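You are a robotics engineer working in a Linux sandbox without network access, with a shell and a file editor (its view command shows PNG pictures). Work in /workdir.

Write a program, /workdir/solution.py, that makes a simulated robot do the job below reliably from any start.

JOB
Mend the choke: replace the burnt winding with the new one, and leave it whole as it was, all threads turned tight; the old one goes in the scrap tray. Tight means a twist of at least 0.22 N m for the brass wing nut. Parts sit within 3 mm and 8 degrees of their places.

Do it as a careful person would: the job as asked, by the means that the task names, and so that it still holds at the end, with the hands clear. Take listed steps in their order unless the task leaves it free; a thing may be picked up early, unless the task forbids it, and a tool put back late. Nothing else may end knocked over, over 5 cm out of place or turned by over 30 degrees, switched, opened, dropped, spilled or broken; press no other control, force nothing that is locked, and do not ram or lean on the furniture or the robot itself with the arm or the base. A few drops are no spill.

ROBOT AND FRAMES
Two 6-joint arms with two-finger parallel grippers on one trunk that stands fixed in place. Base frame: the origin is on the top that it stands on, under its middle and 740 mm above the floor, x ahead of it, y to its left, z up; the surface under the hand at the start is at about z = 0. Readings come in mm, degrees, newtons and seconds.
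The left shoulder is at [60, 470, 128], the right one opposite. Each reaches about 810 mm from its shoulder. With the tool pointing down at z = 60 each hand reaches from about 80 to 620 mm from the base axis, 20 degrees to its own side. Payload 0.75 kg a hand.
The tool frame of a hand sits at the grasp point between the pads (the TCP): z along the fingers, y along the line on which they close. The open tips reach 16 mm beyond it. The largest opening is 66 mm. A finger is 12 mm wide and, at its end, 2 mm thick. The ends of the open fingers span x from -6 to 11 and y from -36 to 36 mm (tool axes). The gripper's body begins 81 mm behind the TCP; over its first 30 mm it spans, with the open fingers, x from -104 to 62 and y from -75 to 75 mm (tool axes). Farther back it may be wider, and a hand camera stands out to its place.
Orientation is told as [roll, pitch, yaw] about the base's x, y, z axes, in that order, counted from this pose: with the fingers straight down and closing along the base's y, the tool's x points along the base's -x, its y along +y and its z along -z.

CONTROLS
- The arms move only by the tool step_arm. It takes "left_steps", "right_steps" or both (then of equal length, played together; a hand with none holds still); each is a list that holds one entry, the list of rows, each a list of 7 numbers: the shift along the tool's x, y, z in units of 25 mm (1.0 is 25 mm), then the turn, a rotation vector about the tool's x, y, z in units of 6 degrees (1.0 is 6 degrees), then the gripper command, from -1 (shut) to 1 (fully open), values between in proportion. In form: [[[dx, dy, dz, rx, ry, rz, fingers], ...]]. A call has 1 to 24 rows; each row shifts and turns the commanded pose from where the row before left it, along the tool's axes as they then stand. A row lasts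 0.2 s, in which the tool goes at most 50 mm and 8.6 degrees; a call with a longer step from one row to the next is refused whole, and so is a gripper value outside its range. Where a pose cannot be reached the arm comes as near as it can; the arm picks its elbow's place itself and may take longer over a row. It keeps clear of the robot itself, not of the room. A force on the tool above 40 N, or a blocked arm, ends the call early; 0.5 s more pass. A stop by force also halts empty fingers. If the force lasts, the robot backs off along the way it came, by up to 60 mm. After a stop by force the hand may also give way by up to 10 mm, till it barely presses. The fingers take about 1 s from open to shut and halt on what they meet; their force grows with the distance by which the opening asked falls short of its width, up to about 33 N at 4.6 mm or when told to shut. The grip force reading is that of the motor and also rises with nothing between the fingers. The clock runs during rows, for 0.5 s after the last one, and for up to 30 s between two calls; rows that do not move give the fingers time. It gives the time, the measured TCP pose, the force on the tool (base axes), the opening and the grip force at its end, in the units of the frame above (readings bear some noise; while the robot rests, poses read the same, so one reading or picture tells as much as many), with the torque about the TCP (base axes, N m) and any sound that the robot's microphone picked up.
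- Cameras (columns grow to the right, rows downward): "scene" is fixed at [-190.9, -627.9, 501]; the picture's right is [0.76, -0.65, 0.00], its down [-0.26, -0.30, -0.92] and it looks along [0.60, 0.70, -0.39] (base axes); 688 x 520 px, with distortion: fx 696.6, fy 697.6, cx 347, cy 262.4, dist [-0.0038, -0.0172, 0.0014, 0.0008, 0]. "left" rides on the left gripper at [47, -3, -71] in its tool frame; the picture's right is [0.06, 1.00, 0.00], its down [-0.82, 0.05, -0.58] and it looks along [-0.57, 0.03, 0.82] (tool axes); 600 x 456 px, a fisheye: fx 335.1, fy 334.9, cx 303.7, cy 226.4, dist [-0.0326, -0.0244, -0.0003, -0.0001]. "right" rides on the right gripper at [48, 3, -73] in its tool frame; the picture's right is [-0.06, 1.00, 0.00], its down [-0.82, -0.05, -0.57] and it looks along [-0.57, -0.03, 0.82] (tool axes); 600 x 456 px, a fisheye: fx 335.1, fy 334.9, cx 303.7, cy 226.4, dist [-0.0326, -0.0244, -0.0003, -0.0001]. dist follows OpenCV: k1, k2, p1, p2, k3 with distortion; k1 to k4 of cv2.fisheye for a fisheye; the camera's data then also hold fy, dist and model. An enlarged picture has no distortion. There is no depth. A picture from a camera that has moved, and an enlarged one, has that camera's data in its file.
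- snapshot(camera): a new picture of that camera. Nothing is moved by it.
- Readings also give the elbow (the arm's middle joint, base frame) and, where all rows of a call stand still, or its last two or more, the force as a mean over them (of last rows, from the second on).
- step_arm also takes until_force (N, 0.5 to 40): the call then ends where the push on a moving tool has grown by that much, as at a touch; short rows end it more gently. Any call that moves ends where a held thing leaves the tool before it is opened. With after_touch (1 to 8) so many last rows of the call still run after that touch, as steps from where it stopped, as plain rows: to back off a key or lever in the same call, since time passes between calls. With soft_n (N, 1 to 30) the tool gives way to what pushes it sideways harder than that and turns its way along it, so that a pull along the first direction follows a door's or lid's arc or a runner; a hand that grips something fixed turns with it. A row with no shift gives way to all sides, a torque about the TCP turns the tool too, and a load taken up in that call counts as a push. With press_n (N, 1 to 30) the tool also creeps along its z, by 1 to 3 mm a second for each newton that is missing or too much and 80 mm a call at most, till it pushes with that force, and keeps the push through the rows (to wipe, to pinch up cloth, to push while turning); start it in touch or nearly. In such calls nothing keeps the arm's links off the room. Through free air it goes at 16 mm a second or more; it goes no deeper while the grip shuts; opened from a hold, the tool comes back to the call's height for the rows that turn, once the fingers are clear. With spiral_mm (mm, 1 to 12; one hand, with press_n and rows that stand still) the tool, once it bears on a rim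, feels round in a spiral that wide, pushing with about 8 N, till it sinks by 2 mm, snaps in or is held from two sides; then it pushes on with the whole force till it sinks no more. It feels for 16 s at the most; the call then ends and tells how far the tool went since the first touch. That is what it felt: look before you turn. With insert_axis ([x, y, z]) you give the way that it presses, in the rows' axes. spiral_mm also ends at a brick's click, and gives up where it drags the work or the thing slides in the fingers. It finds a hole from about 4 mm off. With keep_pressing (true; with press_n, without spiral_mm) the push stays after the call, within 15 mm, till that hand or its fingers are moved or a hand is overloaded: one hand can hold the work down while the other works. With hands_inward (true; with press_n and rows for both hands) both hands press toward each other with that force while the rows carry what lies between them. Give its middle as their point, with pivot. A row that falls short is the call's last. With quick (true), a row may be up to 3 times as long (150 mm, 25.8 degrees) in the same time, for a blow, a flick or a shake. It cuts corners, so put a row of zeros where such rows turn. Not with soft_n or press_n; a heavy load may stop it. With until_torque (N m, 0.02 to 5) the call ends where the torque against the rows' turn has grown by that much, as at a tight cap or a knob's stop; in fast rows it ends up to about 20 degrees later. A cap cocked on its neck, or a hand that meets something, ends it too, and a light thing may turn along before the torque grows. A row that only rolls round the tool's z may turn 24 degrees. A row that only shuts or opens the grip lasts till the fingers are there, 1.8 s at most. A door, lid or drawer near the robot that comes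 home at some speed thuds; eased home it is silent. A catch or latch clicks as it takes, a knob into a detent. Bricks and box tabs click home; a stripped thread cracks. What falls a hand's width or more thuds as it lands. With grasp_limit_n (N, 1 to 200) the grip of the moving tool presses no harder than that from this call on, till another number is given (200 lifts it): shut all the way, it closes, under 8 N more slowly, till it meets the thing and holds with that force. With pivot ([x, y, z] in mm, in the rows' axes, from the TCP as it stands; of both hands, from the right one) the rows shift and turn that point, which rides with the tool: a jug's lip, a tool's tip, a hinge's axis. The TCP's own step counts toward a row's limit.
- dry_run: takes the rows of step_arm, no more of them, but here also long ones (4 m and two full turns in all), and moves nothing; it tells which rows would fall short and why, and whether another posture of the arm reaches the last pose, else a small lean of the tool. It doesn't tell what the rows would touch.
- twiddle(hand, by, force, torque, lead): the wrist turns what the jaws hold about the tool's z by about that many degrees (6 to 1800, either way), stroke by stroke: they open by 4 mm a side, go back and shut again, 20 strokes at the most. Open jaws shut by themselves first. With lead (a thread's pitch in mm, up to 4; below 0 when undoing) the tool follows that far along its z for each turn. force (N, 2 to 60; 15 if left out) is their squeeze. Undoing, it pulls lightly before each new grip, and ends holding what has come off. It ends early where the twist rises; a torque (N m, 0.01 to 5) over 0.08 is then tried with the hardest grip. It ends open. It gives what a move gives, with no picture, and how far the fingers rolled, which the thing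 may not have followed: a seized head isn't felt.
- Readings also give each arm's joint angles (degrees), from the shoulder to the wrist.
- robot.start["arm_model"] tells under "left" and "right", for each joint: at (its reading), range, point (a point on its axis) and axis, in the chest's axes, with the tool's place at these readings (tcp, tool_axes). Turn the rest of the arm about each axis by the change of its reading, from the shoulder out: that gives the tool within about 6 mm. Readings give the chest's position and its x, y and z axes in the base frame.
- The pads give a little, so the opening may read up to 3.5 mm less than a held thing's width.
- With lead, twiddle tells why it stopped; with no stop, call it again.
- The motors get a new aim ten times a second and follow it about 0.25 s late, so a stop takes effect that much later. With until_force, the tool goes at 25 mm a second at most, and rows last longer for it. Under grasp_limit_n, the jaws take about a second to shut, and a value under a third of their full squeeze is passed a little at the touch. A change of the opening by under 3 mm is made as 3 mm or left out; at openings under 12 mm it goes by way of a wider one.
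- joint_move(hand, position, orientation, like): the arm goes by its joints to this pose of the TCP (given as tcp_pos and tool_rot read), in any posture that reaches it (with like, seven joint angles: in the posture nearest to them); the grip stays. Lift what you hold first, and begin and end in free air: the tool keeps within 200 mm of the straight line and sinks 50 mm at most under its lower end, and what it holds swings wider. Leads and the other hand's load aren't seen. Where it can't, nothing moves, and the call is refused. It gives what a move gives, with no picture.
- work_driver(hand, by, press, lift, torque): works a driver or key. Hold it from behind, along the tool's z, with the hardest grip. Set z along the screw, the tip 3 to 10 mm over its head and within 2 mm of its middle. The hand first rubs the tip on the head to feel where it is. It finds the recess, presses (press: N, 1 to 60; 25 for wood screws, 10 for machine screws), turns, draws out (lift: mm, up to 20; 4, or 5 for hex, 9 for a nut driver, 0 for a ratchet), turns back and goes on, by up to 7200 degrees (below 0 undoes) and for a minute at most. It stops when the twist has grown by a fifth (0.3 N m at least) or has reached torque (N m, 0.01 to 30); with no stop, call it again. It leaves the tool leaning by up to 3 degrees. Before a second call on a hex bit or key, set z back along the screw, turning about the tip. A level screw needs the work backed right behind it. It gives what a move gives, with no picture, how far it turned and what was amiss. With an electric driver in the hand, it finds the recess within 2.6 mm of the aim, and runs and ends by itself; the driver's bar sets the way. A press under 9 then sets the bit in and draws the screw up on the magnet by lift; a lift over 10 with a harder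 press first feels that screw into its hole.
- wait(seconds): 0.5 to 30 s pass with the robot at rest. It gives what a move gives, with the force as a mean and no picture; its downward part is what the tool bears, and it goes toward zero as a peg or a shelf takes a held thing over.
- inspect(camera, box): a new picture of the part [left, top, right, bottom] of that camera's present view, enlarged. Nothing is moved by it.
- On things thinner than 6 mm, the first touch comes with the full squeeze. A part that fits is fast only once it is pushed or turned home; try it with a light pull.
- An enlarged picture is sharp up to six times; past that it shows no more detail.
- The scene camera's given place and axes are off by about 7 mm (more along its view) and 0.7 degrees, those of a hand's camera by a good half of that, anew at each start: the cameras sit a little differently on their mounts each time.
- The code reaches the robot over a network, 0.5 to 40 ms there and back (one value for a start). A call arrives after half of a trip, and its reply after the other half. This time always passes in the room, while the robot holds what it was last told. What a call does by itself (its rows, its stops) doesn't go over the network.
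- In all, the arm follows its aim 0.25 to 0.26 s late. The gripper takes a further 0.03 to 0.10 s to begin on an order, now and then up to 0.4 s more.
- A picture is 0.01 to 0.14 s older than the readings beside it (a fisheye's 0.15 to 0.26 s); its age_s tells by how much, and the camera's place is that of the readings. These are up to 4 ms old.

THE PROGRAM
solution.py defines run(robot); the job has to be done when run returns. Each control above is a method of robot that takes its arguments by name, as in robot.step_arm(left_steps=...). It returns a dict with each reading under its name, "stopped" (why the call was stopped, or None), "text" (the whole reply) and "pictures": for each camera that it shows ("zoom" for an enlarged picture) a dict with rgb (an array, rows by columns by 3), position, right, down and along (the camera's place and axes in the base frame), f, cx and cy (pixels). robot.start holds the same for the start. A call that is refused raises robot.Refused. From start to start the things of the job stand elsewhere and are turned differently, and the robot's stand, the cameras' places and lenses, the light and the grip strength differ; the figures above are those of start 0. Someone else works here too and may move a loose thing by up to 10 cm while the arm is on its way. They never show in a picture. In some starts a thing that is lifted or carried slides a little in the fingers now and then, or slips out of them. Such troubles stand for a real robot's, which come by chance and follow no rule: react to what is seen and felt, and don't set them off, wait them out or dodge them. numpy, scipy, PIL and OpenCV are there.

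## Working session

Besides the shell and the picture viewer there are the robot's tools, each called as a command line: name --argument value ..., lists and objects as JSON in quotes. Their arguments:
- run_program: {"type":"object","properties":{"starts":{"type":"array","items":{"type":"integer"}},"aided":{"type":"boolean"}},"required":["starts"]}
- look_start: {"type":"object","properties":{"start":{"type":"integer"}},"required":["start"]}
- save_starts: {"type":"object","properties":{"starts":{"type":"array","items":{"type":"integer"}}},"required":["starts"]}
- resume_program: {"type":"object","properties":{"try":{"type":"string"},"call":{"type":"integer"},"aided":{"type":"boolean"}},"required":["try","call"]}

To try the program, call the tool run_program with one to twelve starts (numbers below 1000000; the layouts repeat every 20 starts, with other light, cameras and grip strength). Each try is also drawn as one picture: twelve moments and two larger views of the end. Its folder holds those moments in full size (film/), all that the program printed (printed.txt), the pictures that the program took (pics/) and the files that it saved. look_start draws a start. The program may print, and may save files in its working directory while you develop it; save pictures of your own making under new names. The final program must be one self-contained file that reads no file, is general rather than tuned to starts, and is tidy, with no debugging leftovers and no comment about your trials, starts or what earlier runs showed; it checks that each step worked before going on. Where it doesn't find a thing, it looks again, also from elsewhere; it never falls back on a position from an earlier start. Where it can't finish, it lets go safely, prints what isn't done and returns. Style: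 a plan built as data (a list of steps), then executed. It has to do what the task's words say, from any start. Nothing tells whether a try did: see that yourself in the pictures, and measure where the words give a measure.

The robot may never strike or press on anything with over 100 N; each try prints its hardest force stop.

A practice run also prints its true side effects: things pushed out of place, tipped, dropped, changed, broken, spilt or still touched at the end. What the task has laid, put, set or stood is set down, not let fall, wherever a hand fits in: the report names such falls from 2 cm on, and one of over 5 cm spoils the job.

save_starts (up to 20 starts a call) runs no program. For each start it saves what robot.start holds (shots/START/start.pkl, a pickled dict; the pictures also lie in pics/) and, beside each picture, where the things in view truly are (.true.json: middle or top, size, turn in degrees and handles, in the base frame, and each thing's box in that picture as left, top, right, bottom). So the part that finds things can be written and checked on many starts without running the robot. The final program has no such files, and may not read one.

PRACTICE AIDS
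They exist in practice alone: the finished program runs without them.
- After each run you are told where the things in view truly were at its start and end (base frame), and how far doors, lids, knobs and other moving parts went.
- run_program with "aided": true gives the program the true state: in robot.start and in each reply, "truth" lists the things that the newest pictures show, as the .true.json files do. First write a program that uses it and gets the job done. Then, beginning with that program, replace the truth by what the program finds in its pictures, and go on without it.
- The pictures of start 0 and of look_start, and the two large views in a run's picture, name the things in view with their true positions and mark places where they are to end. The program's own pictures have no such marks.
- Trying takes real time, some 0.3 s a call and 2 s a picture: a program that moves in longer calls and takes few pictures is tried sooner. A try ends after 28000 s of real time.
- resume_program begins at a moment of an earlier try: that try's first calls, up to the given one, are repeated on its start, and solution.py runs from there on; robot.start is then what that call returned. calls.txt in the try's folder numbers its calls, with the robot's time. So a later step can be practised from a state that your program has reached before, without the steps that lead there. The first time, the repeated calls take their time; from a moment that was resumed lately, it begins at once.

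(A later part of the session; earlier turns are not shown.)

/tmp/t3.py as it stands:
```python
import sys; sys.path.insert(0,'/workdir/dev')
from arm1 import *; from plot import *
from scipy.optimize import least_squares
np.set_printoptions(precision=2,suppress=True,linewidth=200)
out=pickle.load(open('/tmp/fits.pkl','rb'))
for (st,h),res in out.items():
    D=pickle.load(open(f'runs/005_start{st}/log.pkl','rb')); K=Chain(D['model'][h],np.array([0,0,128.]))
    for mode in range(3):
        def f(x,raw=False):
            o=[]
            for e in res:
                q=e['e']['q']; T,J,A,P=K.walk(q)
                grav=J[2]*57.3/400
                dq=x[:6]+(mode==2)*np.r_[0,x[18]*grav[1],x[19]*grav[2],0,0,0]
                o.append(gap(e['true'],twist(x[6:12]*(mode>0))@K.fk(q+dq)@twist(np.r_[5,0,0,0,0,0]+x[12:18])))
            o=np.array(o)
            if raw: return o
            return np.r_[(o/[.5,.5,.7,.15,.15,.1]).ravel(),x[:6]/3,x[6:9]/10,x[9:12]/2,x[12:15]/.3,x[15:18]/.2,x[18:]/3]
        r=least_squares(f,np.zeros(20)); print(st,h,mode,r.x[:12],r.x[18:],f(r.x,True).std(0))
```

```bash
cd /workdir; cat build.sh; wc -l src/* dev/*; cat src/a_geometry.py src/b_shapes.py
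```

```text
#!/bin/bash
cd /workdir; cat src/*.py > lib.py
if [ -n "$1" ]; then cat lib.py dev/hooks.py "$@" > solution.py; else cp lib.py solution.py; fi
python3 -m py_compile solution.py
  160 src/a_geometry.py
   69 src/b_shapes.py
  174 src/c_vision.py
  245 src/d_arm.py
   89 src/e_plan.py
  295 src/f_job.py
   65 dev/arm1.py
   45 dev/base.py
   52 dev/data.py
   36 dev/geofit.py
   54 dev/hooks.py
   26 dev/kin.py
   30 dev/model.py
   18 dev/mont.py
   21 dev/plot.py
   36 dev/t1.py
   44 dev/t2.py
   25 dev/t3.py
   17 dev/t4.py
   21 dev/t5.py
  200 dev/vis.py
 1722 total
"""Mend the choke: take it apart, swap the burnt winding for the new one, put it together again.

The arms' readings are some degrees off, so every step is guided by the hand cameras: wire models of the
choke and its parts are fitted to the edges in the pictures.  Lengths are in mm, angles in degrees, and a
pose is a 4 x 4 matrix.  A part's origin is the middle of its underside, with x along the choke.
"""
import math
from functools import lru_cache

import cv2
import numpy as np
from scipy.spatial import ConvexHull
from scipy.spatial.transform import Rotation


class Failed(Exception):
    """A step cannot be finished."""


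# ---------------------------------------------------------------- poses

DOWN = np.diag([-1.0, 1.0, -1.0])       # the tool's axes with the fingers straight down
norm = np.linalg.norm


def turn(vector):
    return Rotation.from_rotvec(vector, degrees=True).as_matrix()


def pose(p=(0, 0, 0), R=None, yaw=0.0):
    T = np.eye(4)
    T[:3, :3] = turn([0, 0, yaw]) if R is None else R
    T[:3, 3] = p
    return T


def inv(T):
    return pose(-T[:3, :3].T @ T[:3, 3], T[:3, :3].T)


def apply(T, P):
    return P @ T[:3, :3].T + T[:3, 3]


def twist(d):
    return pose(d[:3], turn(d[3:]))


def rotation_vector(R):
    return Rotation.from_matrix(R).as_rotvec(degrees=True)


def gap(A, B):
    """The shift and the turn from pose B to pose A."""
    return np.r_[A[:3, 3] - B[:3, 3], rotation_vector(A[:3, :3] @ B[:3, :3].T)]


def raised(T, dz):
    return pose([0, 0, dz]) @ T


def yaw_of(T):
    return math.degrees(math.atan2(T[1, 0], T[0, 0]))


def tilt_of(T):
    return math.degrees(math.acos(min(1.0, abs(T[2, 2]))))


def lever(r):
    """Carries a small shift and turn from one point to another that lies r from it."""
    S = np.eye(6)
    S[:3, 3:] = np.radians(np.cross(np.eye(3), r).T)
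    return S


def spread(*sigma):
    return np.diag(np.square(np.array(sigma, float)))


# ---------------------------------------------------------------- wire models

def rectangle(a, b, r=0.0, at=(0, 0)):
    corners = [(1, 1), (-1, 1), (-1, -1), (1, -1)]
    return np.array([(sx * (a / 2 - r) + r * math.cos(t), sy * (b / 2 - r) + r * math.sin(t))
                     for k, (sx, sy) in enumerate(corners)
                     for t in np.radians(np.linspace(0, 90, 5 if r else 1) + 90 * k)]) + at


def circle(r, at=(0, 0)):
    t = np.radians(np.arange(0, 360, 15))
    return 1.004 * r * np.c_[np.cos(t), np.sin(t)] + at


def level(outline, z):
    return np.c_[outline, np.full(len(outline), z)]


def rim(outline, z, up=1, weight=1.0):
    """Edges drawn on a level face.  An edge is: two ends, two face normals, sharpness, weight."""
    A = level(outline, z)
    return np.c_[A, np.roll(A, 1, 0), np.tile([0, 0, up, 0, 0, up, 1, weight], (len(A), 1))]


class Solid:
    """The convex hull of some points; with weight 0 it only hides what lies behind it."""

    def __init__(self, points, weight=1.0, colour=None):
        points = np.asarray(points, float)
        hull = ConvexHull(points)
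        faces = hull.equations
        self.planes = np.unique(faces.round(5), axis=0)
        edges = []
        for i, neighbours in enumerate(hull.neighbors):
            for k, j in enumerate(neighbours):
                bend = faces[i, :3] @ faces[j, :3]
                if j > i and bend < 0.99999:
                    a, b = np.delete(hull.simplices[i], k)
                    edges.append(np.r_[points[a], points[b], faces[i, :3], faces[j, :3], bend < 0.8, weight])
        self.edges = np.array(edges)
        triangles = points[hull.simplices]
        area = norm(np.cross(triangles[:, 1] - triangles[:, 0], triangles[:, 2] - triangles[:, 0]), axis=1)
        rng = np.random.default_rng(0)
        k = rng.choice(len(area), 120, p=area / area.sum())
        self.skin = np.einsum('nk,nkd->nd', rng.dirichlet([1, 1, 1], len(k)), triangles[k])
        self.corners = points[hull.vertices]
        self.colour = colour


def prism(outline, z0, z1, weight=1.0, colour=None):
    return Solid(np.vstack([level(outline, z0), level(outline, z1)]), weight, colour)


class Shape:
    """Convex solids and drawn edges that make up one rigid thing."""

    def __init__(self, solids, rims=()):
        self.solids = solids
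        edges = np.vstack([s.edges for s in solids] + list(rims))
        self.edges = edges[edges[:, 13] > 0]
        self.planes = np.vstack([s.planes for s in solids])
        self.first = np.cumsum([0] + [len(s.planes) for s in solids])[:-1]
        self.points = np.vstack([np.vstack([s.corners, s.skin]) for s in solids])
        low, high = self.points.min(0), self.points.max(0)
        self.middle, self.radius = (low + high) / 2, norm(high - low) / 2

    def hides(self, eye, P, grow=0.0):
        """Which of the points P cannot be seen from the eye."""
        d0 = self.planes[:, :3] @ eye + self.planes[:, 3] - grow
        d1 = P @ self.planes[:, :3].T + self.planes[:, 3] - grow
        t = d0 / (d0 - d1 + 1e-12)
        enter = np.where(d0 > 0, np.where(d1 < 0, t, 9.0), 0.0)
        leave = np.where((d0 <= 0) & (d1 > 0), t, 1.0)
        return (np.maximum.reduceat(enter, self.first, 1) < np.minimum.reduceat(leave, self.first, 1)).any(1)

    def distance(self, P):
        """A lower bound on the distance to the nearest of the points P."""
        return np.maximum.reduceat(P @ self.planes[:, :3].T + self.planes[:, 3], self.first, 1).min()


STUD_X, STUD_TOP, LEG_X, LEG_TOP = 86.0, 127.0, 52.0, 74.0
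WINDING_Z, BAR_Z, BUSH_Z, NUT_Z = 26.0, 96.0, 105.0, 114.0


def winding_solids(colours, x=0.0, z=0.0):
    flange, at = rectangle(46, 48, 3, (x, 0)), (x, 0)
    return [prism(flange, z, z + 2.3, 1, colours[0]), prism(flange, z + 43.7, z + 46, 1, colours[0]),
            prism(rectangle(43, 45, 8, at), z + 2, z + 44, 0, colours[1]),
            prism(rectangle(43.9, 45.9, 8.4, at), z + 16.5, z + 29.6, 1, colours[2])]


def winding_shape(colours):
    hole = rectangle(23, 25)
    return Shape(winding_solids(colours), [rim(hole, 46), rim(hole, 0, -1)])


def core_shape():
    solids = [prism(rectangle(203.4, 83), 0, 3.8), prism(rectangle(150, 47.2), 23.8, 26),
              prism(rectangle(150, 30), 3, 24, 0), prism(rectangle(22, 24), 26, LEG_TOP - 2, 0)]
    for side in (-1, 1):
        solids += winding_solids(('white', 'red', 'yellow'), side * LEG_X, WINDING_Z)
        at = (side * STUD_X, 0)
        solids.append(prism(circle(2.9, at), 3, STUD_TOP - 1.5))
        solids.append(Solid(np.vstack([level(circle(2.9, at), STUD_TOP - 1.5), level(circle(2, at), STUD_TOP)])))
    return Shape(solids)


def nut_shape():
    wing = [(6.8, 2.9), (12.6, 4.9), (16.7, 10.9), (16.7, 16.5), (14.5, 19.4), (10, 18.4), (4.9, 8.4)]
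    wings = [Solid([(side * x, y, z) for x, z in wing for y in (-1.5, 1.5)], 1, 'brass') for side in (-1, 1)]
    return Shape([prism(circle(7), 0, 9, 1, 'brass')] + wings)


CORE = core_shape()
NUT = nut_shape()
BUSH = Shape([prism(circle(7.9), 0, 9, 1, 'white')])
BAR = Shape([prism(rectangle(192, 20, 3), 0, 9, 1, 'steel')])
YOKE = Shape([prism(rectangle(126, 24), 0, 22, 1, 'steel')])
NEW_WINDING = winding_shape(('white', 'red', 'yellow'))
BURNT_WINDING = winding_shape(('dark', 'dark', 'dark'))
TRAY = Shape([prism(rectangle(170, 120, 10), 0, 4, 0, 'red')]
             + [prism(rectangle(170, 3, at=(0, side * 58.5)), 0, 32, 0, 'red') for side in (-1, 1)]
             + [prism(rectangle(3, 120, at=(side * 83.5, 0)), 0, 32, 0, 'red') for side in (-1, 1)],
             [rim(rectangle(170, 120, 10), 32), rim(rectangle(164, 114, 7), 32), rim(rectangle(170, 120, 10), 0)])


@lru_cache(None)
def gripper_shape(opening):
    """The fingers and the body in the tool's frame; the fingers' outline makes its edges."""
    solids, outline = [], []
    for side in (-1, 1):
        def at(x, y, z):
            return [x, side * (y + opening / 2), z]
        near, far, back = at(8.4, -0.1, 16), at(-1.65, -0.1, 16), at(8.4, 1.5, 16)
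        shoulder, heel = at(17, 20.6, -27), at(-23.6, 6.1, -45)
        solids.append(Solid([near, far, back, at(-1.65, 1.5, 16), at(17, 4.3, -27), shoulder, heel,
                             at(-23.6, 25, -45), at(-26, 7, -56), at(19, 30, -56), at(19, 7, -56)], 0))
        knuckle = [(17, -30), (22, -35), (24.5, -41), (24, -48), (21, -80), (-21, -80), (-21, -50)]
        solids.append(Solid([at(x, y, z) for x, z in knuckle for y in (5.2, 29)], 0))
        outline += [a + b + [1, 0, -1, 1, 0, -1, 1, 1]
                    for a, b in ((near, far), (near, back), (back, shoulder), (far, heel))]
    solids.append(prism(rectangle(55, 150, at=(-5, 0)), -110, -81, 0))
    return Shape(solids, [np.array(outline, float)])


HOUSING = Shape([prism(rectangle(166, 70, at=(-21, 0)), -120, -81, 0),
                 prism(rectangle(44, 44, at=(52, 0)), -100, -62, 0)])
```

```bash
cd /workdir; cat src/c_vision.py
```

```text
# ---------------------------------------------------------------- pictures

class View:
    """One picture with its lens."""

    def __init__(self, picture):
        self.f = np.array([picture['f'], picture.get('fy', picture['f'])])
        self.c = np.array([picture['cx'], picture['cy']])
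        self.bend = picture['dist'] if picture.get('model') == 'fisheye' else None
        axes = np.c_[picture['right'], picture['down'], picture['along']]
        self.told = pose(picture['position'], Rotation.from_matrix(axes).as_matrix())
        self.image = cv2.GaussianBlur(picture['rgb'].astype(np.float32), (0, 0), 0.7)
        self.size = np.array(self.image.shape[1::-1])
        self.maps = None

    def stretch(self, angle):
        k, a = self.bend, angle * angle
        return 1 + a * (k[0] + a * (k[1] + a * (k[2] + a * k[3])))

    def project(self, P):
        if self.bend is None:
            return P[..., :2] / np.maximum(P[..., 2:], 1.0) * self.f + self.c
        r = np.hypot(P[..., 0], P[..., 1]) + 1e-9
        angle = np.minimum(np.arctan2(r, P[..., 2]), 1.3)
        return P[..., :2] * (angle * self.stretch(angle) / r)[..., None] * self.f + self.c

    def inside(self, U):
        ok = ((U > 4) & (U < self.size - 5)).all(-1)
        return ok if self.bend is None else ok & (norm((U - self.c) / self.f, axis=-1) < 0.93)

    def sample(self, U):
        return cv2.remap(self.image, U.astype(np.float32), None, cv2.INTER_LINEAR, borderMode=cv2.BORDER_REPLICATE)

    def edge_maps(self):
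        """How strong the edges of each of eight directions are near each pixel, from coarse to fine."""
        if self.maps is None:
            image = cv2.GaussianBlur(self.image, (0, 0), 1.0)
            grey = image.mean(2, keepdims=True)
            image = np.concatenate([grey, 1.4 * (image - grey)], 2)
            gx, gy = cv2.Sobel(image, cv2.CV_32F, 1, 0) / 8, cv2.Sobel(image, cv2.CV_32F, 0, 1) / 8
            xx, xy, yy = (gx * gx).sum(2), (gx * gy).sum(2), (gy * gy).sum(2)
            power, angle = (xx + yy) / (grey[..., 0] + 40) ** 2, np.arctan2(2 * xy, xx - yy)
            layers = [power / (power + FAINT ** 2) * np.maximum(0, np.cos(angle - k * math.pi / 4)) ** 2
                      for k in range(8)]
            self.maps = [np.stack([cv2.GaussianBlur(cv2.dilate(m, np.ones((r, r))), (0, 0), r / 2) for m in layers])
                         for r in (9, 5, 3)]
        return self.maps

    def edges_across(self, U, along, reach):
        """The edges met on a line across each piece: the line's direction, their offsets and strengths."""
        across = np.c_[-along[:, 1], along[:, 0]] / (norm(along, axis=1)[:, None] + 1e-9)
        steps = np.arange(-reach - 2, reach + 3.0)
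        grid = (U[:, None, None] + along[:, None, None] * np.linspace(-0.8, 0.8, 5)[:, None, None]
                + across[:, None, None] * steps[:, None])
        profile = self.sample(grid.reshape(len(U), -1, 2)).reshape(len(U), 5, -1, 3).mean(1)
        slope = (profile[:, 2:] - profile[:, :-2]) / 2
        grey = slope.mean(2, keepdims=True)
        g = np.sqrt(grey[..., 0] ** 2 + 2 * ((slope - grey) ** 2).sum(2))
        a, b, c = g[:, :-2], g[:, 1:-1], g[:, 2:]
        power = (b / (profile[:, 2:-2].mean(2) + 40)) ** 2
        strength = np.where((b >= a) & (b > c), power / (power + FAINT ** 2), 0)
        return across, steps[2:-2] + (strength > 0) * 0.5 * (a - c) / np.minimum(a - 2 * b + c, -1e-6), strength


FAINT = 0.03        # the relative contrast of an edge that counts half


class Fit:
    """Where a shape was seen: its pose, the offset from the guess, the share of its edges that were
    found, the amount of edge in view and the information matrix of the offset."""

    def __init__(self, T, offset, score=0.0, amount=0.0, information=np.zeros((6, 6))):
        self.T, self.offset, self.score, self.amount, self.information = T, offset, score, amount, information


class Sight:
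    """Pictures from one place of a camera, the wide one first.  `blinds` lists what may hide a shape,
    as (shape, pose, margin)."""

    def __init__(self, view, camera):
        self.views, self.camera = [view], camera

    def pixels(self, view, P):
        return view.project(apply(inv(self.camera), P))

    def visible(self, shape, T, P, blinds):
        eye = apply(inv(T), self.camera[:3, 3])
        P = P + (eye - P) * (0.8 / norm(eye - P, axis=1))[:, None]
        ok = ~shape.hides(eye, P, -0.05)
        for other, at, margin in blinds:
            M = inv(at) @ T
            ok[ok] = ~other.hides(apply(M, eye), apply(M, P[ok]), margin)
        return ok

    def pieces(self, view, shape, T, blinds, length=10.0):
        """The visible edges cut into pieces of so many pixels: their middles, half lengths and weights."""
        eye, E = apply(inv(T), self.camera[:3, 3]), shape.edges
        one, two = [((eye - E[:, :3]) * E[:, k:k + 3]).sum(1) > 0 for k in (6, 9)]
        E = E[(one != two) | (one & (E[:, 12] > 0))]
        A, run = E[:, :3], E[:, 3:6] - E[:, :3]
        ray = A + run / 2 - eye
        seen = norm(np.cross(run, ray), axis=1) / (ray * ray).sum(1) * view.f[0]
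        count = np.clip(np.round(seen / length), 1, 120).astype(int)
        i = np.repeat(np.arange(len(E)), count)
        k = np.arange(len(i)) - np.repeat(np.cumsum(count) - count, count)
        H = run[i] / count[i, None] / 2
        P, W = A[i] + H * (2 * k[:, None] + 1), E[i, 13] * np.minimum(1, (seen / count)[i] / length)
        ok = view.inside(self.pixels(view, apply(T, P))) & (W > 0.03)
        ok[ok] = self.visible(shape, T, P[ok], blinds)
        return P[ok], H[ok], W[ok]

    def search(self, view, shape, guess, pivot, doubt, blinds, seed=0):
        """The likely offset (about the pivot, of covariance `doubt`) at which most edges agree."""
        P, H, W = self.pieces(view, shape, guess, blinds, 12.0)
        if len(P) < 4:
            return np.zeros(6)
        rng = np.random.default_rng(seed)
        if len(P) > 200:
            k = rng.choice(len(P), 200, replace=False, p=W / W.sum())
            P, H, W = P[k], H[k], np.ones(200)
        along = self.pixels(view, apply(guess, P + H)) - self.pixels(view, apply(guess, P))
        direction = np.round(np.arctan2(along[:, 0], -along[:, 1]) / np.pi * 8).astype(int) % 8
        Q, M, root = apply(inv(pivot) @ guess, P), inv(self.camera) @ pivot, np.linalg.cholesky(doubt)
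        Z = np.vstack([np.zeros(6), rng.normal(size=(2500, 6)) * 1.2])
        for scale, step in ((0, 0.3), (0, 0.15), (1, 0.1), (1, 0.05), (2, 0.03), (2, 0)):
            D = Z @ root.T
            U = view.project(Q @ (M[:3, :3] @ turn(D[:, 3:])).transpose(0, 2, 1) + apply(M, D[:, :3])[:, None])
            U = U.round().astype(int).clip(0, view.size - 1)
            score = view.edge_maps()[scale][direction, U[..., 1], U[..., 0]] @ W / W.sum() - 0.004 * (Z * Z).sum(1)
            best = Z[np.argsort(-score)[:30]]
            Z = np.vstack([best, np.repeat(best, 20, 0) + rng.normal(size=(600, 6)) * step])
        return root @ best[0]

    def refine(self, views, shape, guess, pivot, doubt, blinds, offset=np.zeros(6), widths=(4, 2.5, 1.5, 1)):
        """Draws the shape's edges onto the pictures' edges, looking ever nearer to them."""
        M, prior = inv(pivot) @ guess, np.linalg.inv(doubt)
        for width in widths:
            T, found = pivot @ twist(offset) @ M, []
            nudged = [pivot @ twist(offset + e) @ M for e in np.eye(6) * 0.01]
            for view in views:
                P, H, W = self.pieces(view, shape, T, blinds)
                if len(P) > 2:
                    U = self.pixels(view, apply(T, P))
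                    along = self.pixels(view, apply(T, P + H)) - U
                    across, at, strength = view.edges_across(U, along, int(2.5 * width + 2))
                    J = [((self.pixels(view, apply(N, P)) - U) * across).sum(1) / 0.01 for N in nudged]
                    found.append((np.array(J).T, at, strength, W))
            if not found:
                return Fit(guess, np.zeros(6))
            J, at, strength, W = map(np.concatenate, zip(*found))
            step = np.zeros(6)
            for _ in range(5):
                belief = strength * np.exp(-0.5 * ((at - (J @ step)[:, None]) / width) ** 2)
                total = belief.sum(1)
                weighted = J.T * (W * total / (total + 0.15) / width ** 2)
                information = weighted @ J
                step = np.linalg.solve(information + prior,
                                       weighted @ ((belief * at).sum(1) / (total + 1e-9)) - prior @ offset)
            offset = offset + step
        score = W @ (strength * np.exp(-0.5 * ((at - (J @ step)[:, None]) / 1.3) ** 2)).max(1) / W.sum()
        return Fit(pivot @ twist(offset) @ M, offset, score, W.sum(), information)

    def fit(self, shape, guess, pivot, doubt, blinds=(), searches=1):
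        """The best of the fits that start from the guess itself and from some searches round it."""
        fits = []
        for k in range(searches + 1):
            start = self.search(self.views[0], shape, guess, pivot, doubt, blinds, k) if k else np.zeros(6)
            fit = self.refine(self.views[:1], shape, guess, pivot, doubt, blinds, start)
            if len(self.views) > 1:
                fit = self.refine(self.views, shape, guess, pivot, doubt, blinds, fit.offset, (4, 2.5, 1.5, 1.2))
            fits.append(fit)
        return max(fits, key=lambda f: f.score - 0.002 * f.offset @ np.linalg.solve(doubt, f.offset))
```

```bash
cd /workdir; cat src/d_arm.py
```

```text
# ---------------------------------------------------------------- the arms

JOINTS = [0, 1, 3, 4, 5, 6]             # the third of the seven readings belongs to no joint
ROW = np.array([25, 25, 25, 6, 6, 6.0])
OPEN = 66.0


class Chain:
    """An arm's kinematics as its motors tell them."""

    def __init__(self, model, chest):
        self.zero = np.array(model['at'])[JOINTS]
        self.points = np.array(model['point'])[JOINTS] + chest
        self.axes = np.array(model['axis'])[JOINTS]
        self.axes /= norm(self.axes, axis=1)[:, None]
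        self.tool = pose(np.array(model['tcp']) + chest, Rotation.from_matrix(np.array(model['tool_axes']).T).as_matrix())
        self.low, self.high = np.array(model['range'])[JOINTS].T + [[2], [-2]]
        self.low[2] = 11.0              # keep the elbow bent

    def forward(self, q):
        """The tool's pose and its Jacobian."""
        R, t, axes, points = np.eye(3), np.zeros(3), [], []
        for step, axis, point in zip(turn(self.axes * (q - self.zero)[:, None]), self.axes, self.points):
            axes.append(R @ axis)
            points.append(R @ point + t)
            R, t = R @ step, t + R @ (point - step @ point)
        T = pose(t, R) @ self.tool
        return T, np.vstack([np.radians(np.cross(axes, T[:3, 3] - np.array(points)).T), np.array(axes).T])

    def inverse(self, T, q):
        """The joint angles near q that put the tool at T, or None."""
        for _ in range(40):
            now, J = self.forward(q)
            step = np.linalg.solve(J, gap(T, now))
            q = q + step * min(1.0, 25 / (abs(step).max() + 1e-9))
            q[2] = max(q[2], 4.0)
            if abs(step).max() < 1e-3:
                q[5] = (q[5] + 180) % 360 - 180
                return q if (q >= self.low).all() and (q <= self.high).all() else None
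        return None


class Errors:
    """A Kalman filter on how both tools truly stand against the readings.  Its state: the shift of the
    robot against the choke, and for each arm its joints' offsets, its foot's shift and its tool's shift."""

    HUB = pose([300, 0, 100])

    def __init__(self):
        arm = [1.2, 1.2, 1.0, 3.0, 2.5, 3.0] + [3, 3, 5, 1.2, 0.8, 0.4] + [0.3, 0.3, 0.3, 0.2, 0.2, 0.2]
        self.x, self.P = np.zeros(42), spread(10, 10, 1, 0.1, 0.1, 3, *arm, *arm)

    def terms(self, arm):
        joints, foot, tool = self.x[6 + 18 * arm:24 + 18 * arm].reshape(3, 6)
        return self.HUB @ twist(self.x[:6] + foot) @ inv(self.HUB), joints, twist(tool)

    def sensitivity(self, arm, T, J):
        H, S = np.zeros((6, 42)), lever(T[:3, 3] - self.HUB[:3, 3])
        H[:, :6] = S
        H[:, 6 + 18 * arm:24 + 18 * arm] = np.hstack([J, S, np.kron(np.eye(2), T[:3, :3])])
        return H

    def loosen(self, arm, T, mm, degrees):
        S, foot = lever(self.HUB[:3, 3] - T[:3, 3]), slice(12 + 18 * arm, 18 + 18 * arm)
        self.P[foot, foot] += S @ spread(mm, mm, 1.5 * mm, degrees, degrees, degrees) @ S.T

    def update(self, H, miss, noise):
        gain = self.P @ H.T @ np.linalg.inv(H @ self.P @ H.T + noise)
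        self.x, self.P = self.x + gain @ miss, self.P - gain @ H @ self.P


class Hand:
    """One arm.  Each joint stands still until its command leads it by more than a friction band, and it
    sags: so a move leads the joints by that band and ends with the command back in the band's middle."""

    SAG = np.array([0, 0.098, 0.02, 0, 0, 0])           # degrees for each mm that a degree lifts the tool
    SAG_PER_KG = np.array([0, 0.25, 0.1, 0.1, 0.1, 0])

    def __init__(self, robot, name, errors):
        self.robot, self.name, self.errors = robot, name, errors
        self.index, self.side = (0, 1) if name == 'left' else (1, -1)
        self.chain = Chain(robot.start['arm_model'][name], np.array(robot.start['chest position']))
        self.band = np.array([0.12, 1.05, 0.37, 0.16, 0.19, 0.14])
        self.bias = np.zeros(6)
        self.unsure = np.tile(spread(0.2, 0.08), (6, 1, 1))
        self.load, self.grip, self.part, self.resting = 0.0, 1.0, None, False
        self.mount, self.seen_from = None, None
        self.read(robot.start)
        self.command = self.chain.forward(self.q + self.slack(self.q))[0]

    def read(self, reply):
        name = self.name
        self.told = pose(reply[name + '_tcp_pos'],
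                         Rotation.from_euler('xyz', reply[name + '_tool_rot'], degrees=True).as_matrix() @ DOWN)
        q = np.array(reply[name + '_joint angles'])[JOINTS]
        T, J = self.chain.forward(q)
        w = np.array([10, 10, 10, 20, 20, 20.0])
        self.q = q + np.linalg.lstsq(np.vstack([J * w[:, None], 25 * np.eye(6)]),
                                     np.r_[w * gap(self.told, T), np.zeros(6)], rcond=None)[0]
        self.opening = reply[name + '_gripper_width']
        self.torque = np.array(reply[name + '_wrist_torque'])
        self.reply = reply

    def tool(self, q=None):
        """Where the tool truly is."""
        foot, joints, tool = self.errors.terms(self.index)
        return foot @ self.chain.forward((self.q if q is None else q) + joints)[0] @ tool

    def solve(self, T, near=None):
        """The readings at which the tool truly is at T, or None."""
        foot, joints, tool = self.errors.terms(self.index)
        q = self.chain.inverse(inv(foot) @ T @ inv(tool), (self.q if near is None else near) + joints)
        if q is None or (q - joints < self.chain.low).any() or (q - joints > self.chain.high).any():
            return None
        return q - joints

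    def slack(self, q):
        """By how much the command has to differ from q for the joints to rest there without strain."""
        return self.bias + (self.SAG + self.load * self.SAG_PER_KG) * self.chain.forward(q)[1][2]

    def send(self, rows, **options):
        """Plays the rows; tells why they were stopped, or None."""
        for i in range(0, len(rows), 24):
            part = [[float(v) for v in row] for row in rows[i:i + 24]]
            self.read(self.robot.step_arm(**{self.name + '_steps': [part]}, **options))
            if self.reply['stopped']:
                self.command = self.told
                self.unsure[:, 0, 0] += 0.3 ** 2
                return self.reply['stopped']
            for row in part:
                self.command = self.command @ twist(row[:6] * ROW)
        return None

    def rows(self, commands):
        """The rows that take the command through these joint angles."""
        rows, last = [], self.command
        for q in commands:
            goal = self.chain.forward(q)[0]
            step = inv(last) @ goal
            count = math.ceil(max(norm(step[:3, 3]) / 48, norm(rotation_vector(step[:3, :3])) / 8.4, 0.1))
            for left in range(count, 0, -1):
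                step = inv(last) @ goal
                d = np.r_[step[:3, 3], rotation_vector(step[:3, :3])] / left
                rows.append([*(d / ROW), self.grip])
                last = last @ twist(d)
        return rows

    def line(self, start, goal, speed):
        """Joint angles along the straight line between two postures, with a gentle start and end."""
        A, B = self.chain.forward(start)[0], self.chain.forward(goal)[0]
        effort = max(norm(gap(A, B)[:3]) / speed, abs(goal - start)[[0, 3, 5]].max() / 6.5)
        pace = np.r_[0.3, 0.7, np.ones(math.ceil(effort - 2)), 0.6, 0.3, 0.1] if effort > 2 else np.ones(math.ceil(effort * 1.5 + 1e-9))
        path = []
        for f in np.cumsum(pace)[:-1] / pace.sum():
            q = start + f * (goal - start)
            R = self.chain.forward(q)[0][:3, :3]
            axis = A[:3, 2] + f * (B[:3, 2] - A[:3, 2])
            R = turn(np.degrees(np.cross(R[:, 2], axis / norm(axis)))) @ R
            exact = self.chain.inverse(pose(A[:3, 3] + f * (B[:3, 3] - A[:3, 3]), R), q)
            path.append(q if exact is None else exact)
        return path + [goal]

    def drive(self, goals, speed=25.0, free=True):
        """Goes straight from posture to posture.  In free air it learns the bands from where it stops."""
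        start, path = self.q, [self.q]
        for goal in goals:
            path += self.line(path[-1], goal, speed)
        goal, way, commands = path[-1], np.zeros(6), []
        for before, q in zip(path, path[1:]):
            way = np.where(abs(q - before) > 0.004, np.sign(q - before), way)
            way[abs(np.array(path) - start).max(0) < 0.035] = 0
            commands.append(q + self.slack(q) + way * self.band)
        stopped = self.send(self.rows(commands + [commands[-1]] * 2 + [goal + self.slack(goal)]))
        if free and not stopped:
            self.learn(start, goal, way)
        return stopped

    def learn(self, start, goal, way):
        travel = norm(gap(self.chain.forward(goal)[0], self.chain.forward(start)[0])[:3])
        for j in np.flatnonzero(way):
            P, h = self.unsure[j], np.array([1, way[j]])
            P += spread(0.03 + min(0.2, 0.002 * travel), 0.01)
            short = goal[j] - self.q[j]
            if (self.q[j] - start[j]) * way[j] < 0.02:
                short += 0.5 * way[j] * min(abs(short), 0.2 * self.band[j] + 0.03)
            gain = P @ h / (h @ P @ h + (0.06 + min(0.25, 0.004 * travel)) ** 2)
            self.bias[j] += gain[0] * np.clip(short, -1.5, 1.5)
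            self.band[j] = max(0.05, self.band[j] + gain[1] * np.clip(short, -0.5, 0.5))
            P -= np.outer(gain, h @ P)

    def settle(self, T, tolerance=0.4, speed=12.0, free=True, tries=6):
        """Goes to T in a straight line and corrects till the readings agree; tells whether they do."""
        goal = self.solve(T)
        if goal is None:
            raise Failed(f'the {self.name} hand cannot reach {T[:3, 3].round()}')
        for attempt in range(tries + 1):
            miss = gap(self.tool(), T)
            if norm(miss[:2]) < tolerance and abs(miss[2]) < 2.5 * tolerance and norm(miss[3:]) < 0.2 + 0.5 * tolerance:
                return True
            if attempt == tries or self.drive([goal], speed, free):
                return False

    def fingers(self, opening):
        self.grip = opening / OPEN * 2 - 1
        self.send([[0] * 6 + [self.grip]] * 2)

    def relax(self):
        """Takes the strain off the joints where they stand."""
        self.send(self.rows([self.q + self.slack(self.q)] * 2))

    def roll(self, by, opening, pace=22.5, **options):
        """Sets the fingers, then turns the last joint alone."""
        self.grip = opening / OPEN * 2 - 1
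        count = math.ceil(abs(by) / pace + 1e-9)
        still = [0] * 6 + [self.grip]
        return self.send([still] + [[0, 0, 0, 0, 0, by / count / 6, self.grip]] * count + [still] * 2, **options)

    def look(self):
        view = View(self.robot.snapshot(camera=self.name)['pictures'][self.name])
        if self.mount is None:
            self.mount = inv(self.told) @ view.told
        return Sight(view, self.tool() @ self.mount)

    def zoom(self, sight, point, size):
        """Adds an enlarged picture of what lies within size / 2 of the point."""
        wide = sight.views[0]
        side = int(np.clip(size / norm(point - sight.camera[:3, 3]) * wide.f[0], 100, 330))
        corner = np.clip(sight.pixels(wide, point) - side / 2, 0, wide.size - side).astype(int).tolist()
        reply = self.robot.inspect(camera=self.name, box=corner + [corner[0] + side, corner[1] + side])
        sight.views.append(View(reply['pictures']['zoom']))

    def blind(self):
        return gripper_shape(round(self.opening)), self.tool(), 1.2

    def find_mount(self):
        """Finds how the camera truly sits, from the outline of the open fingers."""
        sight, tool = self.look(), self.tool()
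        self.zoom(sight, tool[:3, 3], 80)
        outline = gripper_shape(self.opening)
        bare = Shape([prism(rectangle(1, 1), 900, 901, 0)], [outline.edges])
        fit = sight.fit(bare, tool, pose(sight.camera[:3, 3]), spread(4, 4, 4, 0.3, 0.3, 0.3), searches=3)
        self.mount = inv(fit.T) @ sight.camera
        return fit.score
```

```bash
cd /workdir; cat src/e_plan.py; cat dev/hooks.py dev/t3.py
```

```text
# ---------------------------------------------------------------- parts and ways

def grips(height, yaws, offset=2.5):
    """Poses of the tool in a part's frame, with the finger tips so high above its underside."""
    return [pose([0, 0, height + 16], turn([0, 0, yaw]) @ DOWN) @ pose([-offset, 0, 0]) for yaw in yaws]


class Part:
    """A loose thing: where it belongs on the choke, how high its underside must be to be free of it,
    how it is gripped and how wide it is there."""

    def __init__(self, name, shape, seat=None, free_z=0.0, grips=(), width=0.0, kg=0.0):
        self.name, self.shape, self.seat, self.free_z = name, shape, seat, free_z
        self.grips, self.width, self.kg = grips, width, kg
        self.T, self.seated, self.hand, self.held = None, False, None, None

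    def where(self):
        return self.hand.tool() @ self.held if self.hand else self.T

    def opening(self):
        return min(OPEN, self.width + 16)


def make_parts():
    across, middle = grips(32, (0, 180)), pose([0, 0, WINDING_Z])
    parts = [Part('tray', TRAY),
             Part('new winding', NEW_WINDING, middle, LEG_TOP, across, 48, 0.2),
             Part('burnt winding', BURNT_WINDING, middle, LEG_TOP, across, 48, 0.2),
             Part('yoke', YOKE, pose([0, 0, LEG_TOP]), LEG_TOP, grips(7, (0, 180)), 24, 0.5),
             Part('bar', BAR, pose([0, 0, BAR_Z]), STUD_TOP, grips(2.5, (0, 180)), 20, 0.25)]
    for side, x in (('left', -STUD_X), ('right', STUD_X)):
        parts += [Part(side + ' bush', BUSH, pose([x, 0, BUSH_Z]), STUD_TOP, grips(2.5, (0, 90, 180, 270)), 16),
                  Part(side + ' nut', NUT, pose([x, 0, NUT_Z]), STUD_TOP, grips(3.5, (90, 270), 0), 33.4)]
    return {part.name: part for part in parts}


class Ground:
    """The heights of what stands on the table."""

    CELL, CORNER, SIZE = 2.0, np.array([-100, -600]), np.array([500, 600])

    def __init__(self, things):
        top = np.zeros(self.SIZE[::-1], np.float32)
        solids = [apply(T, solid.corners) for shape, T in things for solid in shape.solids]
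        for P in sorted(solids, key=lambda P: P[:, 2].max()):
            cv2.fillConvexPoly(top, cv2.convexHull(self.cells(P)), float(P[:, 2].max()))
        self.maps = {0: top}

    def cells(self, P):
        return ((P[..., :2] - self.CORNER) / self.CELL).round().clip(0, self.SIZE - 1).astype(np.int32)

    def height(self, P, margin):
        if margin not in self.maps:
            disc = cv2.getStructuringElement(cv2.MORPH_ELLIPSE, (2 * int(margin / self.CELL) + 1,) * 2)
            self.maps[margin] = cv2.dilate(self.maps[0], disc)
        cells = self.cells(P)
        return self.maps[margin][cells[..., 1], cells[..., 0]]

    def lack(self, P, margin):
        """By how much the points would have to rise to be clear of all within the margin."""
        return (self.height(P, margin) - P[..., 2]).max(-1)

    def admits(self, tool, opening):
        """Whether the gripper has room there."""
        P = hand_points(opening)
        tips = P[:, 2] > -25
        return self.lack(apply(tool, P[tips]), 2) < 1.5 and self.lack(apply(tool, P[~tips]), 12) < -6


@lru_cache(None)
def hand_points(opening):
    return np.vstack([gripper_shape(round(opening)).points, HOUSING.points])


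def route(hand, start, goal, ground, body):
    """Postures that lead from start to goal in an arch over what stands between, or None."""
    poses = [hand.tool(q) for q in [start] + hand.line(start, goal, 15)]
    lifts = [max(0.0, ground.lack(apply(T, body), 14) + 11) for T in poses]
    run = np.cumsum([0] + [norm(gap(A, B) * [1, 1, 0, 1, 1, 1]) + 1e-3 for A, B in zip(poses, poses[1:])])
    height = np.array([T[2, 3] for T in poses]) + lifts
    corners = [0]
    while corners[-1] < len(poses) - 1:
        i = corners[-1]
        slope = (height[i + 1:] - height[i]) / (run[i + 1:] - run[i])
        corners.append(i + 1 + np.flatnonzero((slope.max() - slope) * (run[i + 1:] - run[i]) < 3)[-1])
    way = [hand.solve(raised(poses[i], lifts[i]), goal) for i in corners if lifts[i] > 3 or 0 < i < corners[-1]]
    return None if any(q is None for q in way) else way + [goal]



# ======== dev hooks
import time, pickle
np.set_printoptions(precision=2, suppress=True, linewidth=200)
LOG = open('log.txt', 'w')
def log(*a):
    print(*a, file=LOG, flush=True)
def overlay(sight, items, blinds=(), name=None):
    ims = []
    for v in sight.views:
        im = v.image.clip(0,255).astype(np.uint8).copy()
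        for k, (sh, T) in enumerate(items):
            P, H, W = sight.pieces(v, sh, T, list(blinds)+[(s,t,0) for s,t in items if t is not T])
            for a, b in zip(sight.pixels(v, apply(T, P-H*.4)), sight.pixels(v, apply(T, P+H*.4))):
                cv2.line(im, tuple((a*16).astype(int)), tuple((b*16).astype(int)), [(0,255,0),(0,255,255),(255,0,255)][min(k,2)], 1, cv2.LINE_AA, 4)
        ims.append(cv2.copyMakeBorder(im, 0, 600-im.shape[0], 0, 0, 0))
    im = np.hstack(ims)
    if name: cv2.imwrite(name, im[...,::-1])
    return im
_drive = Hand.drive
def drive(self, goals, speed=25.0, free=True):
    q0 = self.q
    r = _drive(self, goals, speed, free)
    g = lambda a,b: gap(self.chain.forward(a)[0], self.chain.forward(b)[0])
    log('   drive', self.name[0], 't=%.0f'%self.reply['t'], 'mv', g(goals[-1],q0)[:3].round(1), 'miss', g(self.q,goals[-1]), 'dq', self.q-goals[-1], 'bias', self.bias, 'band', self.band, 'F', self.reply[self.name+'_force'], r or '')
    return r
Hand.drive = drive
CNT=[0]
def fmt(a):
    return '%.2f'%a if isinstance(a,(float,np.floating)) else a
def note(*a, sight=None, job=None, hand=None, part=None, fit=None):
    a=[fmt(v) for v in a]
    if sight is not None:
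        CNT[0]+=1; name='o%03d.jpg'%CNT[0]; a.append(name)
        overlay(sight,[(CORE,job.choke),(part.shape,fit.T)],job.blinds(hand,part,CORE),name)
        a+=['at',fit.T[:3,3].round(1),'yaw %.1f tilt %.1f'%(yaw_of(fit.T),tilt_of(fit.T))]
        if part.hand: a+=['held',gap(inv(hand.tool())@fit.T,min((inv(g) for g in part.grips),key=lambda g:norm(gap(inv(hand.tool())@fit.T,g)[3:])))]
        DATA.append(dict(name=name,part=part.name,T=fit.T,camera=sight.camera,choke=job.choke,tool=hand.tool(),opening=hand.opening,held=bool(part.hand),hand=hand.name,
            things={p.name:p.where() for p in job.parts.values() if p.T is not None},pics=[v.raw for v in sight.views]))
    log(*a)
DATA=[]
_vinit=View.__init__
def vinit(self,picture):
    _vinit(self,picture); self.raw={k:(cv2.imencode('.jpg',v,[cv2.IMWRITE_JPEG_QUALITY,97,cv2.IMWRITE_JPEG_SAMPLING_FACTOR,cv2.IMWRITE_JPEG_SAMPLING_FACTOR_444])[1] if k=='rgb' else v) for k,v in picture.items()}
View.__init__=vinit
class Counter:
    def __init__(s,robot): s.r=robot; s.start=robot.start; s.n=0; s.Refused=robot.Refused
    def __getattr__(s,k):
        f=getattr(s.r,k)
        def g(**kw):
            s.n+=1; r=f(**kw)
            if r.get('stopped') or 'sound' in r['text'].lower() or 'heard' in r['text'].lower(): log('  !!',s.n,k,r['stopped'],'|',' '.join(l for l in r['text'].split('\n') if not l.startswith(('left_','right_','chest')))[:400])
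            return r
        return g
import traceback
def run(robot):
    robot=Counter(robot)
    tr=robot.start['truth']
    C=np.array([t for t in tr if t['name']=='choke core'][0]['centre'])*[1,1,0]
    job=Job(robot); job.choke=pose(C,yaw=-90)
    for p in job.parts.values():
        if p.seat is not None and p.name!='new winding': p.T=job.choke@p.seat; p.seated=True
    job.parts['tray'].T=pose(C+[60,-270,0],yaw=-90)
    w=[t for t in tr if t['name']=='winding' and t['centre'][2]<30][0]; log(w)
    job.parts['new winding'].T=pose(np.array(w['centre'])*[1,1,0],yaw=w['yaw'])
    try:
        for h in job.hands[::-1]:
            log('mount',h.find_mount(),h.mount[:3,3])
            for p,yaw in (([-110,0,200],0),([-60,30*h.side,190],-40*h.side),([-40,86*h.side,185],0)):
                p=C+p
                if h.side<0: p[1]=min(p[1],-40)
                job.travel(h,pose(p,turn([0,0,yaw])@DOWN)); job.locate(h,h.look(),3)
        for step,name in PLAN:
            log('STEP',step,name,'call',robot.n,'t',job.hands[0].reply['t'])
            getattr(job,step)(job.parts[name])
        for h in job.hands: job.rest(h)
    except Exception:
        log(traceback.format_exc()); print(traceback.format_exc()[-300:])
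    pickle.dump(DATA,open('data.pkl','wb'))
```

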